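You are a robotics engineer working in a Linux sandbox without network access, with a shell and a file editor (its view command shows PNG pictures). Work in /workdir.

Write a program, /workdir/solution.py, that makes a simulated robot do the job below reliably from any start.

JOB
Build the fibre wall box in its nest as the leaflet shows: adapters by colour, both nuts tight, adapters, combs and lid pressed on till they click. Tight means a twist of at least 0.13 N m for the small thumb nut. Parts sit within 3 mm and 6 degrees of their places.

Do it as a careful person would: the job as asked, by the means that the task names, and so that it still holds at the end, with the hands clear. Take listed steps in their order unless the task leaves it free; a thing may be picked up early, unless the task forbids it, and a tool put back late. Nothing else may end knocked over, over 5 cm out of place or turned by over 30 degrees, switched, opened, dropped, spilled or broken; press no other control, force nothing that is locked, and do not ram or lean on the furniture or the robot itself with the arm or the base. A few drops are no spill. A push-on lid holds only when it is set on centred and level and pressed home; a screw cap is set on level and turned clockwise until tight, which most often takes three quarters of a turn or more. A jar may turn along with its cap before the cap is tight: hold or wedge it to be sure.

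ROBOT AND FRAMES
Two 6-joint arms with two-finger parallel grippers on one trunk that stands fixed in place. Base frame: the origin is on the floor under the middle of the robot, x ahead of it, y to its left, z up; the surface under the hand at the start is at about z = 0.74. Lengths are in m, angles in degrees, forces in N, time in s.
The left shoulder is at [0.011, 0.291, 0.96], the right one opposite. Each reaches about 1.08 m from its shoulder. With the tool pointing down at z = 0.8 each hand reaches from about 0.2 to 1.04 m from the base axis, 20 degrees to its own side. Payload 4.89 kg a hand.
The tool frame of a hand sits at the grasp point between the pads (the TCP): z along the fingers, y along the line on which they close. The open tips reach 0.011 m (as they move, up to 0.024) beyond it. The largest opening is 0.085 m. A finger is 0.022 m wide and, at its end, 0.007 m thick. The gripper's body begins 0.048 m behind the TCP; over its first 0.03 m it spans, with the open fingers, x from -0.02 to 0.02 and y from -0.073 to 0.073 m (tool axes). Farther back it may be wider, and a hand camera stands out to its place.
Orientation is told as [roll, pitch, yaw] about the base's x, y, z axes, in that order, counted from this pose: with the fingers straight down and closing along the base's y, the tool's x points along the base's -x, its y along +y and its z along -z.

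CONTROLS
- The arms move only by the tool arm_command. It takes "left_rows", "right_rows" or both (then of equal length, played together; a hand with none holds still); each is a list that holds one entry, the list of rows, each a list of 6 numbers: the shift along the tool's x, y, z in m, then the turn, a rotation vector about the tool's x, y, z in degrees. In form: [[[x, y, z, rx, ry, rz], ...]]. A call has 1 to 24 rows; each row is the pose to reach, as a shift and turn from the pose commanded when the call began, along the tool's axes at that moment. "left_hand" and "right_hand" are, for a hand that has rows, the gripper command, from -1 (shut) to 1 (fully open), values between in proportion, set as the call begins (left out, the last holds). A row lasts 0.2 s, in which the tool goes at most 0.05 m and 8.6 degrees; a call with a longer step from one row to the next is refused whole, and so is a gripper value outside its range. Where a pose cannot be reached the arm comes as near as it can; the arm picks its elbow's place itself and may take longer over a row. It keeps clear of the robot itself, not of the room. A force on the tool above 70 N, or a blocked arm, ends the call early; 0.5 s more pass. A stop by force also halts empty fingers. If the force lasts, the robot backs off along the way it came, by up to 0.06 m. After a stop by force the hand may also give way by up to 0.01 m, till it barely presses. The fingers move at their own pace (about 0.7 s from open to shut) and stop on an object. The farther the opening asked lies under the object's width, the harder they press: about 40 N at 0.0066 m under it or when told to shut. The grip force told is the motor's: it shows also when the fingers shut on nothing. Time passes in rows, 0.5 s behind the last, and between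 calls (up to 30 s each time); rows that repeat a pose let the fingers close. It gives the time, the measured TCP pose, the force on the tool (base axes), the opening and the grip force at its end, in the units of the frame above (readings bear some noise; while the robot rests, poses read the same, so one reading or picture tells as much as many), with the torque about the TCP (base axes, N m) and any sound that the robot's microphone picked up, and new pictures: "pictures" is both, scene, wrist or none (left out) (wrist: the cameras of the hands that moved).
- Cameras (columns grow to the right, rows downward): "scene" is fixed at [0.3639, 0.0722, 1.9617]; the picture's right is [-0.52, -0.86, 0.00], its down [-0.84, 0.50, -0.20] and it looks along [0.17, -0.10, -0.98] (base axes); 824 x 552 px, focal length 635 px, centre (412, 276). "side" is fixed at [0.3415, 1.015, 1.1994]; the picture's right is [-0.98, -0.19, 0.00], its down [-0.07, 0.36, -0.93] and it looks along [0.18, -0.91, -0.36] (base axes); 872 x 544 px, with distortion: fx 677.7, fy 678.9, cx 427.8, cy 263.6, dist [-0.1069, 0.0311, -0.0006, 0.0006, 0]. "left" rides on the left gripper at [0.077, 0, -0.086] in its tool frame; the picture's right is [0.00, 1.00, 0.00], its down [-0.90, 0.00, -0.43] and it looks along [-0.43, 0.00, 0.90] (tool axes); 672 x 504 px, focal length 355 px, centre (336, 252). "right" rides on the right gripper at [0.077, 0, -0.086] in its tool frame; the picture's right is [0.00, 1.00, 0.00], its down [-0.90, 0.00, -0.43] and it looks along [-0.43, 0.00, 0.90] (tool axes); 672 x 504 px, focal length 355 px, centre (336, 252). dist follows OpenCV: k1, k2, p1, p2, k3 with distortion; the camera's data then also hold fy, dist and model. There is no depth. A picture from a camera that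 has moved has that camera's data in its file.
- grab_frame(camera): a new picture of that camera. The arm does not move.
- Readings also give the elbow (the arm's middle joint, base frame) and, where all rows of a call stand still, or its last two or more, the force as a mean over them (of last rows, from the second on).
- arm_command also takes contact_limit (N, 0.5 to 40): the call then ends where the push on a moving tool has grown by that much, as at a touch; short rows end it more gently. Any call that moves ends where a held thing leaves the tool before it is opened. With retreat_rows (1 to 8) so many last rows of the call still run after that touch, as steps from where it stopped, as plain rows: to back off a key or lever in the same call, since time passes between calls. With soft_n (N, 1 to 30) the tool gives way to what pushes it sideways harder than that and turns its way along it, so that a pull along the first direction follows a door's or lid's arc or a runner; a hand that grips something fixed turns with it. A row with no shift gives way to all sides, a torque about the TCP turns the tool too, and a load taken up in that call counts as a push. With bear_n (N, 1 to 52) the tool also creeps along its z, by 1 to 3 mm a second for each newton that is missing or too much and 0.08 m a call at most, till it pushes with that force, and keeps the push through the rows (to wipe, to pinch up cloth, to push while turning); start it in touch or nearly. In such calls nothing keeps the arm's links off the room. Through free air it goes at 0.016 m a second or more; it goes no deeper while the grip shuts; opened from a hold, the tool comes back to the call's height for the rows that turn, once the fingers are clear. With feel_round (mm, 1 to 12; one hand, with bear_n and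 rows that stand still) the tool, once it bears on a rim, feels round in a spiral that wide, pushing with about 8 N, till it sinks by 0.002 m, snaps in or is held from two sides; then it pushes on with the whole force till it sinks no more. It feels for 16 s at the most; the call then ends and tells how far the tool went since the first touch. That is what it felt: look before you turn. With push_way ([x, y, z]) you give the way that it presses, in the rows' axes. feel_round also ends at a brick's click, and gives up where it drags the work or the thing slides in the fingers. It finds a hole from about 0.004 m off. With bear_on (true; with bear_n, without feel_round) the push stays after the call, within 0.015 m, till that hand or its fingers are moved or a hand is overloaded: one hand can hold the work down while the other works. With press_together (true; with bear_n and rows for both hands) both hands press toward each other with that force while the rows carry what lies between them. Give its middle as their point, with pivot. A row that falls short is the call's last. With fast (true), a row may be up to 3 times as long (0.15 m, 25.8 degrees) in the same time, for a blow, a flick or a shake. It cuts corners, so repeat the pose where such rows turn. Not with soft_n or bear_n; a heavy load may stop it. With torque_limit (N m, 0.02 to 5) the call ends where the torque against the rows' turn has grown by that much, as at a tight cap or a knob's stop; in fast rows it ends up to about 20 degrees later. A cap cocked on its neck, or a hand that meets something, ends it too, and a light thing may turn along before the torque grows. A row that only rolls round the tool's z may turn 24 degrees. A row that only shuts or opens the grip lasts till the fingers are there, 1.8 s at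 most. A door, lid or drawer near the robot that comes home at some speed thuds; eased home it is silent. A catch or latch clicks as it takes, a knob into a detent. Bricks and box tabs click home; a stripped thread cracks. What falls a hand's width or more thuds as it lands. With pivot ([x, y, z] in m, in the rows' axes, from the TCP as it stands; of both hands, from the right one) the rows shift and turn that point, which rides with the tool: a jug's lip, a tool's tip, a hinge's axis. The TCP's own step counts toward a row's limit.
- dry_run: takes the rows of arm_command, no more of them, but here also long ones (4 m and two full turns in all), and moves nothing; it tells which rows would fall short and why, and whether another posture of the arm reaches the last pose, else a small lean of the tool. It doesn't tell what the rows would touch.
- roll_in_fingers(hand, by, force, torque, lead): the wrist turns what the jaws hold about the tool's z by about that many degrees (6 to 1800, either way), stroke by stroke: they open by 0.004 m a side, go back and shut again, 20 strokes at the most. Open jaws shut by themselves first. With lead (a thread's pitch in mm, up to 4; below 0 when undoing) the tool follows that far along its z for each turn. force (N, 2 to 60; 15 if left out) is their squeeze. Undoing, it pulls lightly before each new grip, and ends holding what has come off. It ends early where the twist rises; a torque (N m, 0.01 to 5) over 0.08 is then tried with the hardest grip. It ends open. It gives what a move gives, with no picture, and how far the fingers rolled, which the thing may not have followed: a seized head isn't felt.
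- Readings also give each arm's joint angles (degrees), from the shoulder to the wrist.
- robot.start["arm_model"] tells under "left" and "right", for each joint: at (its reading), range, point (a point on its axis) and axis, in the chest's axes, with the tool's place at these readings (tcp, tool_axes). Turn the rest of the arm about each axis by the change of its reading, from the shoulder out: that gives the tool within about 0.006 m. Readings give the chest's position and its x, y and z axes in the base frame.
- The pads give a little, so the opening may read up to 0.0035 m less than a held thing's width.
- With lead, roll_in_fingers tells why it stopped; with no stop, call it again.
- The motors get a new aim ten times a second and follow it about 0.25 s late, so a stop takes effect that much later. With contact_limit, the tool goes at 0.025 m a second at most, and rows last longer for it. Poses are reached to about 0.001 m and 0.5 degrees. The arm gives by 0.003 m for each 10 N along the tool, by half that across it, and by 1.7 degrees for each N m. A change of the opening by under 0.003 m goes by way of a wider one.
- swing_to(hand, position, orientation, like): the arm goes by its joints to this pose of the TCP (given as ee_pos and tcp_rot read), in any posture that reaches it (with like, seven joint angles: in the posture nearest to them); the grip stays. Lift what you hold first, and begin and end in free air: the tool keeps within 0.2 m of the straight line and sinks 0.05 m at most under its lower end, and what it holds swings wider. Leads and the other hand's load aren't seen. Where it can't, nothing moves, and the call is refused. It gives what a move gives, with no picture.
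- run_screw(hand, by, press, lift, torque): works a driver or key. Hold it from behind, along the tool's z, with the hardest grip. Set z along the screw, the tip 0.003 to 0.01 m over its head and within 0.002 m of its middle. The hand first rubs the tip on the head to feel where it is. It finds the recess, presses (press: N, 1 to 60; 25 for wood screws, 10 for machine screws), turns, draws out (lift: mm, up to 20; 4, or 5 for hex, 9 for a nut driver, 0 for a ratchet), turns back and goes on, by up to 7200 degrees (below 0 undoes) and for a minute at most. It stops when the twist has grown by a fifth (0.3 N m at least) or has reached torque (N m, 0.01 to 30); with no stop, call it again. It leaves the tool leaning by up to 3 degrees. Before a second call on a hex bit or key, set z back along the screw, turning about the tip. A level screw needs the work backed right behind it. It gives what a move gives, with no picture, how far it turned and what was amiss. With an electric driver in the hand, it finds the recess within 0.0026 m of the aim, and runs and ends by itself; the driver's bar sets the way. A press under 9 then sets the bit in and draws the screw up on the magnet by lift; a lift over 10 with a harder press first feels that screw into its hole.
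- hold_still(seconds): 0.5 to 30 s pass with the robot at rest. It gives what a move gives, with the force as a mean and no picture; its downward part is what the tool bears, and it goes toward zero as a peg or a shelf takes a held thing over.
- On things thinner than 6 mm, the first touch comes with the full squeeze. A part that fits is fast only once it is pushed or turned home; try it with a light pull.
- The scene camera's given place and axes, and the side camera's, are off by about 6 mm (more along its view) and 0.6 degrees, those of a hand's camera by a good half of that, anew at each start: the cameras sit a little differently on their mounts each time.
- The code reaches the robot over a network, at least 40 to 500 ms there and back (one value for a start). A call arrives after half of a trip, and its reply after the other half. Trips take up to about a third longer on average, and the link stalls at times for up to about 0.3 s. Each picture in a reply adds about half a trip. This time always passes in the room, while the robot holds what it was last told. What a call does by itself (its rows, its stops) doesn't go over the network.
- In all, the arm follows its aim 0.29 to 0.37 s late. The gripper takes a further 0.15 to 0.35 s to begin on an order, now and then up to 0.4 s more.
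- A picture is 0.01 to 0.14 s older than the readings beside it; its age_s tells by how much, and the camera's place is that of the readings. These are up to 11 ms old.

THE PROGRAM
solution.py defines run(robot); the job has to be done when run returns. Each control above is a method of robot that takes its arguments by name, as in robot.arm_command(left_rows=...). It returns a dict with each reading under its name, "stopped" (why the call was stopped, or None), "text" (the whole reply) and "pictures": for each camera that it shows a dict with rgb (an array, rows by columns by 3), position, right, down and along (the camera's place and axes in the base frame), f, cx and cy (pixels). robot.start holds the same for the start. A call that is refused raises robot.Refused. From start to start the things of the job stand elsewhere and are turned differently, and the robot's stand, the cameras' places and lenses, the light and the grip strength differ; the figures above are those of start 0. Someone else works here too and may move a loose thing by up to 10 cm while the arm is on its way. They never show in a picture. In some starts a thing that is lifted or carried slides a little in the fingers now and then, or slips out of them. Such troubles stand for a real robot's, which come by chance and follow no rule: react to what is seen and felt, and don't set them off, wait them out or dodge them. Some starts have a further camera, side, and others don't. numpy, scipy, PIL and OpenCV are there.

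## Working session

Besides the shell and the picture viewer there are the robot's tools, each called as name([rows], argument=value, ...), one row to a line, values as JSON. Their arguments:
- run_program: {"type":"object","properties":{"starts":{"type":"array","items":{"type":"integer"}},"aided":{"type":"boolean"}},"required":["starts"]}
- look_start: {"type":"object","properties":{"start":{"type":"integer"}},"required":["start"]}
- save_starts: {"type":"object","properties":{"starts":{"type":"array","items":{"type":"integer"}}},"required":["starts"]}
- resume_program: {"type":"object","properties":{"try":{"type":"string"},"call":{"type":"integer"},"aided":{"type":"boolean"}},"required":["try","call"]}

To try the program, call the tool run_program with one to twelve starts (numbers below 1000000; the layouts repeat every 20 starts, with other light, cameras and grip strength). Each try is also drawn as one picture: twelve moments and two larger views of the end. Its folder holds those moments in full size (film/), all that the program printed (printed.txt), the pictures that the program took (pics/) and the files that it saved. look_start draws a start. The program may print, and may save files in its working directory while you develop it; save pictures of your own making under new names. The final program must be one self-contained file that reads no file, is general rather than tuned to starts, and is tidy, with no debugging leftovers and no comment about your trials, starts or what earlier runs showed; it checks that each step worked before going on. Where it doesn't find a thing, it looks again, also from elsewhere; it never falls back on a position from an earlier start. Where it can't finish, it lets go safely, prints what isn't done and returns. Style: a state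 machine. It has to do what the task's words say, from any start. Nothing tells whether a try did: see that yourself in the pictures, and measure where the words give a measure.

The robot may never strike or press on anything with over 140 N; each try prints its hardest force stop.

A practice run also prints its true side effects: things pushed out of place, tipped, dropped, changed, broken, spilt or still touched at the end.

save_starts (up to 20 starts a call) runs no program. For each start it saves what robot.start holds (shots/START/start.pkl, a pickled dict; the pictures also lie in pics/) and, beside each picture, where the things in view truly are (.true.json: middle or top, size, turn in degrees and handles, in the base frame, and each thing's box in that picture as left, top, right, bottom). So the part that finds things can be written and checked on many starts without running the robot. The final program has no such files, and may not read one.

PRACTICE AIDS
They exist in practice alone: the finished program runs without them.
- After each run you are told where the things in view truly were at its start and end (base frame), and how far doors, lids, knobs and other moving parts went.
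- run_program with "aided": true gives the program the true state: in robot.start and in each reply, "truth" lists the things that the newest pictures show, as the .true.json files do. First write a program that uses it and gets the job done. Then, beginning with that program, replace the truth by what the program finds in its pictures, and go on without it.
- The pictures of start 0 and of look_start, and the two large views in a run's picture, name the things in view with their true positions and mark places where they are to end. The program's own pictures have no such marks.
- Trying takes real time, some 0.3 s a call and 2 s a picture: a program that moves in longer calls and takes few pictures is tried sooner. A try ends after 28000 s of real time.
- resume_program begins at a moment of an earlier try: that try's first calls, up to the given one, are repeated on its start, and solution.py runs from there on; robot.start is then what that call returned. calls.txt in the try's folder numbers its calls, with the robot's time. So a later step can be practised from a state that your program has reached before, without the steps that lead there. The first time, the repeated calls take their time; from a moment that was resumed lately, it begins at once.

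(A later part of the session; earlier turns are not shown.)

View /workdir/v/a.png

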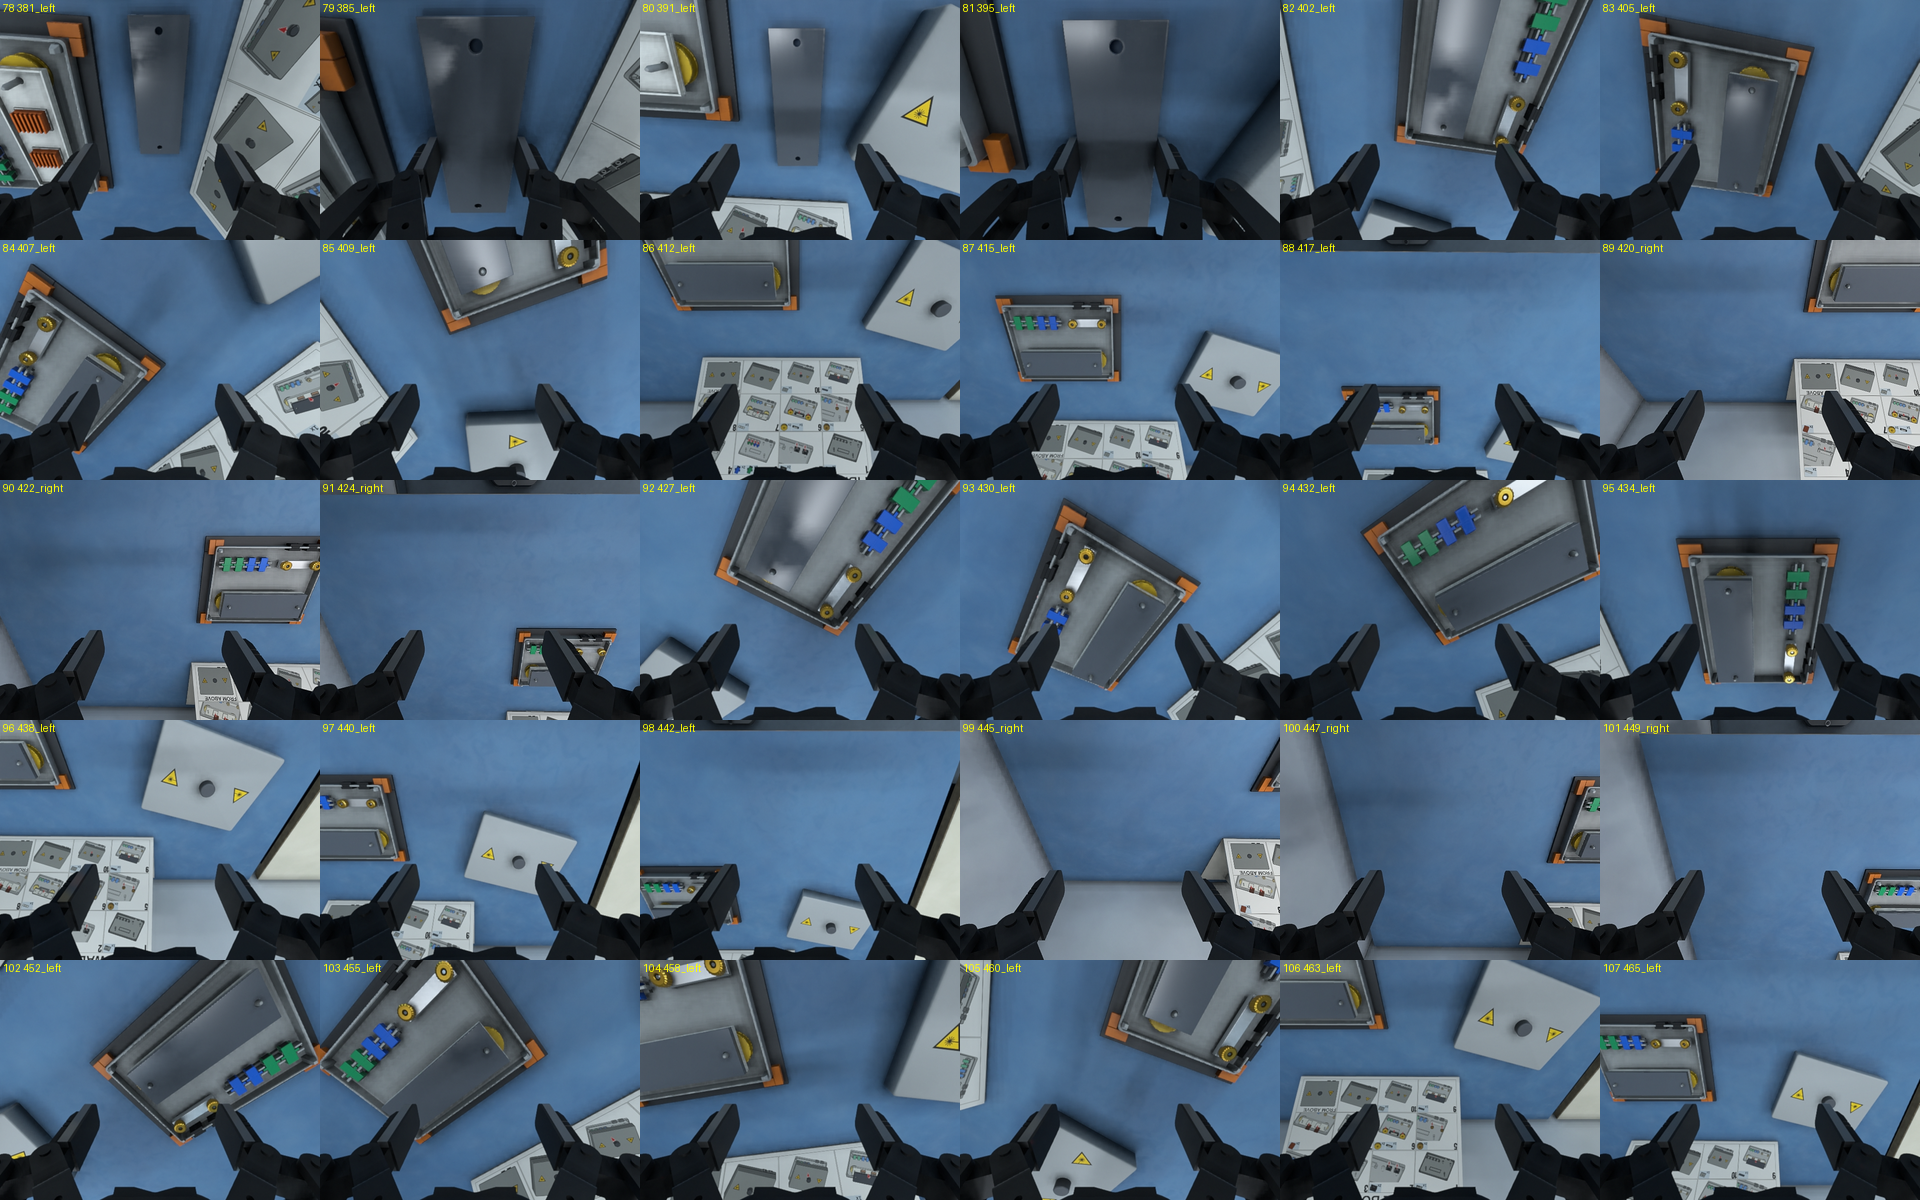

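```bash
cd /workdir; cat ex/drops.py; echo ------; cat src/z_dev.py; echo ------; cat lib.py; echo -----; ls runs | sed 's/_start.*//' | uniq -c; du -sh runs; df -h /workdir | tail -1; nproc
```

```text
# dev: forced odd grips, forced turning over, forced drops
FATE = {}
def fate(job):
    if not FATE:
        b = job.arm.box.p; rng = FATE['rng'] = np.random.default_rng(int(abs(b[0] * 1000 + b[1] * 77777)))
        names = [s.name for s in STEPS]
        if rng.random() < 0.3: FATE[rng.choice([n for n in names if 'nut' in n])] = 'flip'
        rest = list(rng.permutation([n for n in names if n not in FATE]))
        for n in rest[:4]: FATE[n] = 'drop'
        print('FATE', {str(k): v for k, v in FATE.items() if k != 'rng'})
    return FATE.get(job.step.name)
_choose = Job.choose; _grips = grips
def choose(self, parts):
    global grips
    f = fate(self); fine = len(parts) == 1 and ST[0] == 'approach' and FATE.get('looked') == self.step.name
    FATE['looked'] = self.step.name
    if f == 'flip' and fine:
        FATE[self.step.name] = None; print('FORCED flip', self.step.name)
        parts[0].pose = parts[0].kind.turned_over(parts[0].pose); parts[0].astray = True
    if f == 'odd':
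        if 'odd' not in FATE: FATE['odd'] = (FATE['rng'].choice([38, 48, 58]), FATE['rng'].choice([0, 3, 6]) * (not self.step.kind.round and not self.step.kind.knob))
        tilt, skew = FATE['odd']
        grips = lambda k, face: [g for g in _grips(k, face) if g.tool.tilt > tilt and g.span >= g.width + skew]
        try:
            if any(plan_grasp(self.scene, self.arms, self.step, p, Relief(self.scene, 1, p)) for p in parts):
                print('FORCED odd', self.step.name, tilt, skew); return _choose(self, parts)
        finally:
            grips = _grips
            if fine: FATE[self.step.name] = None; del FATE['odd']
    return _choose(self, parts)
Job.choose = choose
_carry = Job.carry
def carry(self):
    arm, step = self.arm, self.step
    if fate(self) != 'drop': return _carry(self)
    FATE[step.name] = None; rng = FATE['rng']
    seat = seat_pose(self.scene, arm, step, self.held); width = round(arm.opening)
    rows = self.route(seat.shifted(dz=step.entry + 10))
    i = int(rng.integers(3, max(4, len(rows) - 1)))
    if step.kind.size[0] < 100 and step.kind is not SPOOL and rng.random() < 0.15:
        at = rows[i]; c = arm.coordinates(at)
        goal = Pose(at.p, at.r @ turn((0, 55 * np.sign((at.r @ turn((0, 55, 0)))[2, 0]), 0))); goal.p[2] = max(goal.p[2], arm.box.p[2] + 62)
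        if arm.leeway(goal, self.scene.bench.wall_y) > 5 and Relief(self.scene, 10).depth(goal(hand_points(width + 12, width))) < -5 and self.route(goal):
            print('FORCED tip', step.name); self.travel(goal); arm.grip(width + 12); arm.grip(0)
            raise Setback('forced tip')
    print('FORCED drop', step.name)
    arm.follow(rows[:i]); arm.send(rows[i:i + 5], opening=width + 12); arm.grip(0)
    raise Setback('forced drop')
Job.carry = carry
ATTEMPTS_PER_STEP = 25
------


import pickle, sys, time, traceback
np.set_printoptions(precision=1, suppress=True, linewidth=200)
LOG = []; CALLS = [0]; JOB = [None]; ST = ['']
_F = open('dev.txt', 'w'); _print = print
def print(*a, **k):
    _print(*a, file=_F, flush=True)
    if str(a[0]).startswith(('Setback', "Can't", 'Not done', 'The box', 'Traceback')): _print(*[str(x)[:150] for x in a])
_tighten = Arm.tighten
def tighten(self, twist):
    r = _tighten(self, twist); CALLS[0] += 1
    print(f"   #{CALLS[0]} t{self.reply['t']:.0f} tighten", twist, r, self.reply['stopped'], self.reply.get('fingers rolled'), self.reply.get('heard'), self.tool.p); return r
Arm.tighten = tighten
def _pp(p): return None if p is None else (p.p.copy(), p.r.copy())
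_send = Arm.send
def send(self, poses, opening=None, **o):
    z0 = self.aim
    r = _send(self, poses, opening, **o); CALLS[0] += 1
    j = JOB[0]
    ref = j.seat if j and j.seat is not None and ST[0] in ('insert', 'press', 'screw', 'release') else poses[-1]
    print(f"   #{CALLS[0]} t{self.reply['t']:.0f} {self.name[0]} n{len(poses)} p{self.tool.p} d{self.tool.p - ref.p} a{self.tool.angle_to(ref):.1f} F{self.force} T{self.twist:.2f} w{self.opening:.1f} g{self.reply[self.name + '_grip_force']:.0f}",
          opening if opening is not None else '', self.reply.get('heard') or '', (r or '')[:90])
    if 'pictures' in o:
        pic = dict(self.reply['pictures'][self.name]); pic.pop('rgb')
        LOG.append(dict(call=CALLS[0], tag=ST[0] + ' ' + (j.to_do[0].name if j.to_do else ''), h=self.name, pic=pic, tool=_pp(self.tool), opening=self.opening,
                        me=self.mount_error.copy(), held=_pp(j.held), box=_pp(self.box), truth=self.reply.get('truth'), tone=self.bench_tone,
                        fitted=len(j.scene.fitted) if j.scene else 0, loose=[(p.kind.name, _pp(p.pose)) for p in j.scene.loose] if j.scene else []))
    return r
Arm.send = send
def _wrap(name):
    f = getattr(Job, name)
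    def g(self):
        ST[0] = name; t = time.process_time()
        print(f"{name.upper()} {self.to_do[0].name if self.to_do else ''}")
        r = f(self)
        if name == 'survey' and self.scene:
            print('  boxes', [(a.box.p, round(a.box.yaw, 2), a.mount_error) for a in self.arms], 'missing', [k.name for k in self.missing()], len(self.scene.loose))
        if name == 'approach' and r is State.GRASP:
            g_ = self.grasp_plan; print('  plan', g_.arm.name, g_.part.pose.p, round(g_.part.pose.yaw, 1), round(g_.cost, 1), g_.direct, 'astray' if g_.part.astray else '', 'grip', g_.grip.tool.p, round(g_.grip.tool.yaw), round(g_.grip.tool.tilt), 'lay', round(g_.grip.laying.tilt), 'w %.1f %.1f %.1f' % (g_.grip.width, g_.grip.span, g_.grip.opening), 'tool tilt', round(g_.tool.tilt))
        if name == 'grasp': print('  held', self.held.p, round(self.held.tilt, 1), round(self.held.yaw, 1))
        return r
    setattr(Job, name, g)
for _s in State:
    if _s is not State.DONE: _wrap(_s.name.lower())
_fit = fit_edges
def fit_edges(views, shape, pose, axes, *a, **k):
    p, s = _fit(views, shape, pose, axes, *a, **k)
    if ST[0] == 'check': print(f"     fit check d{p.p - pose.p} a{p.angle_to(pose):.1f} s{s:.2f}")
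    return p, s
_find = Hunt.find; _best = Hunt.best_fit
def best_fit(self, *a):
    r = _best(self, *a); print('     hunt fit', r[0](self.kind.middle), 'up %.2f yaw %.0f s%.2f m%.2f' % (r[0].r[2, 2], r[0].yaw, r[1], r[2])); return r
def find(self, trail, **k):
    r = _find(self, trail, **k); print('HUNT', self.kind.name, r and (r.astray, round(float(np.degrees(np.arccos(np.clip(r.pose.r[2, 2], -1, 1)))))), np.array(trail).ravel())
    for e in LOG[-len(self.views):]: e.update(trail=trail, wall=JOB[0].scene.bench.wall_y, fit=[s.name for s in JOB[0].scene.fitted], kind=self.kind.name)
    return r
Hunt.find = find; Hunt.best_fit = best_fit
_slid = has_slid
def has_slid(*a):
    r = _slid(*a); print('     slid', r); return r
def run(robot):
    JOB[0] = Job(robot)
    try: JOB[0].work()
    except Exception: print(traceback.format_exc()); _print(traceback.format_exc()[-400:])
    finally: pickle.dump(LOG, open('log.pkl', 'wb')); print('cpu', time.process_time())
------
import glob,pickle,time,json,sys
for f in ('a_geom','b_model','c_vision','c2_find','d_arm','e_plan','c3_stray'): exec(open(f'/workdir/src/{f}.py').read())
from dev import draw
NAMES={'cable grommet':GROMMET,'fibre spool':SPOOL,'splitter module':SPLITTER,'cable clamp bar':BAR,'white splice cassette':CASSETTE,'cassette cover':COVER,'blue adapter':BLUE_ADAPTER,'green adapter':GREEN_ADAPTER,'small thumb nut':NUT,'splice comb':COMB}
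def true_parts(things):
    if isinstance(things,dict): things=things['things']
    return [Part(NAMES[t['name']],Pose.flat(t['centre'][0]*1000,t['centre'][1]*1000,740,t['yaw']+(90 if t['name']=='splice comb' else 0))) for t in things if t['name'] in NAMES]
def layout(s):
    P=[]
    for f in glob.glob(f'/workdir/shots/{s%20}/pics/*.true.json'):
        for p in true_parts(json.load(open(f))):
            if not any(np.linalg.norm(q.pose.p-p.pose.p)<3 for q in P): P.append(p)
    return P
def mkview(e,me): return View(e['pic'],np.array(me),e['opening'],Pose(*e['tool']))
def survey(d):
    L=pickle.load(open(d+'/log.pkl','rb')); R={e['h']:e for e in L if e['tag']=='result'}
    return [(e['h'],mkview(e,R[e['h']]['me'])) for e in L if e['tag']=='survey'],Pose(*R['right']['box']),L
KN={k.name:k for k in KINDS}; NAMES['wall box lid']=LID; SN={s.name:s for s in STEPS}
def load(run): 
    L=pickle.load(open(f'/workdir/runs/{run}/log.pkl','rb'))
    F=sorted(f for f in glob.glob(f'/workdir/runs/{run}/pics/*.png') if '/000_' not in f)
    F.sort(key=lambda f:int(f.split('/')[-1].split('_')[0]))
    assert len(F)==len(L),(len(F),len(L))
    for e,f in zip(L,F): e['run']=run; e['file']=f
    return L
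def view_of(e):
    pic=dict(e['pic'],rgb=cv2.imread(e['file'])[...,::-1])
    return View(pic,np.array(e['me']),e['opening'],Pose(*e['tool']))
def things(e):
    t=e['truth'] or []
    return t['things'] if isinstance(t,dict) else t
def kind_of(e): return SN[e['tag'].split(' ',1)[1]].kind
def montage(ims,n=3,f='v/a.png'):
    while len(ims)%n: ims.append(0*ims[0])
    cv2.imwrite(f,np.vstack([np.hstack(ims[i:i+n]) for i in range(0,len(ims),n)]))
-----
      1 002
      1 003
      4 004
      1 006
      1 007
      9 008
      4 009
      1 010
      2 011
     12 012
     12 013
     10 014
      8 015
     10 016
     12 017
     12 018
      8 019
     12 021
     12 027
     12 028
2.7G	runs
/dev/vda        252G  5.4G   76G   7% /
2
```

```bash
cd /workdir; grep -l "Hunt" t*.py ex/*; ls ex; for f in $(grep -l "Hunt" t3*.py t4*.py | tail -3); do echo "## $f"; cat $f; done; cat an.py
```

```text
t16.py
t26.py
t28.py
base.py
cover.py
drop.py
drop2.py
drops.py
e1.py
e2.py
e3.py
e4.py
e5.py
e6.py
mix.py
r1.py
r2.py
rbase.py
import sys,re,glob,os
for d in sorted(sum([glob.glob('runs/'+a+'*') for a in sys.argv[1:]],[])):
    f=d+'/dev.txt' if os.path.exists(d+'/dev.txt') else d+'/printed.txt'
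    T=open(f).read().split('\n'); st='';name=''; out=[]; dur={}; t0=0; ins=[]; sl=[]; ch=[]; ref=None; g=0
    for l in T:
        m=re.match(r'([A-Z_]{4,}) (.*)',l)
        if m:
            if st=='INSERT' and last: ins.append(f"{last[0]:.1f}"+(f"x{n}" if n>1 else '')+('!' if last[1] else ''))
            st,name=m.groups(); n=0; last=None
        m=re.search(r'#(\d+) t(\d+) . n(\d+) p\[(.*?)\] d\[(.*?)\].*F\[(.*?)\]',l)
        if m:
            t=int(m[2]); dur[st]=dur.get(st,0)+t-t0; t0=t
            if st=='INSERT' and (int(m[3])>5): 
                z=float(m[5].split()[-1]); last=(z,'stopped' in l); n+= 1 if ((z<8 or 'stopped' in l) and not (int(m[3])>20 and 'stopped' not in l)) else 0
            mg=re.search(r' g(\d+)',l); g=max(g,int(mg[1])) if mg and st=='GRASP' else g
        m=re.search(r'fit (\S+) d\[(.*?)\] a(\S+) s(\S+)',l)
        if m:
            v=[float(x) for x in m[2].split()]; r=sum(x*x for x in v)**.5
            if m[1]=='slide_seen' and st=='GRASP': ref=r*(1 if v[2]>0 else -1)
            if m[1]=='slide_seen' and st=='CARRY': sl.append(f"{r*(1 if v[2]>0 else -1)-ref:.1f}")
            if m[1]=='check': ch.append((r,float(m[3]),float(m[4])))
        if l.startswith(('Setback',"Can't",'Not done','Traceback','SEARCH','SET_ASIDE')) or 'thud' in l or ' pop' in l or 'crack' in l or (' tighten 0' in l and 'True' not in l): out.append(f"[{t0}s {name}] {l[:130]}" if not l.startswith(('SEARCH','SET_ASIDE')) else ('S' if l.startswith('SEARCH') else 'A')+':'+l.split(' ',1)[1])
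    print('==',d,'t',t0,'grip',g,'built' if 'The box is built.' in T else 'FAILED','snaps',sum(l.count('snap')-l.count(' pop') for l in T), 'check max %.1f %.1f min s %.2f'%(max(c[0] for c in ch),max(c[1] for c in ch),min(c[2] for c in ch)) if ch else '')
    if os.environ.get('V'): print('  ins',' '.join(ins))
    print('  ',' | '.join(out))
```

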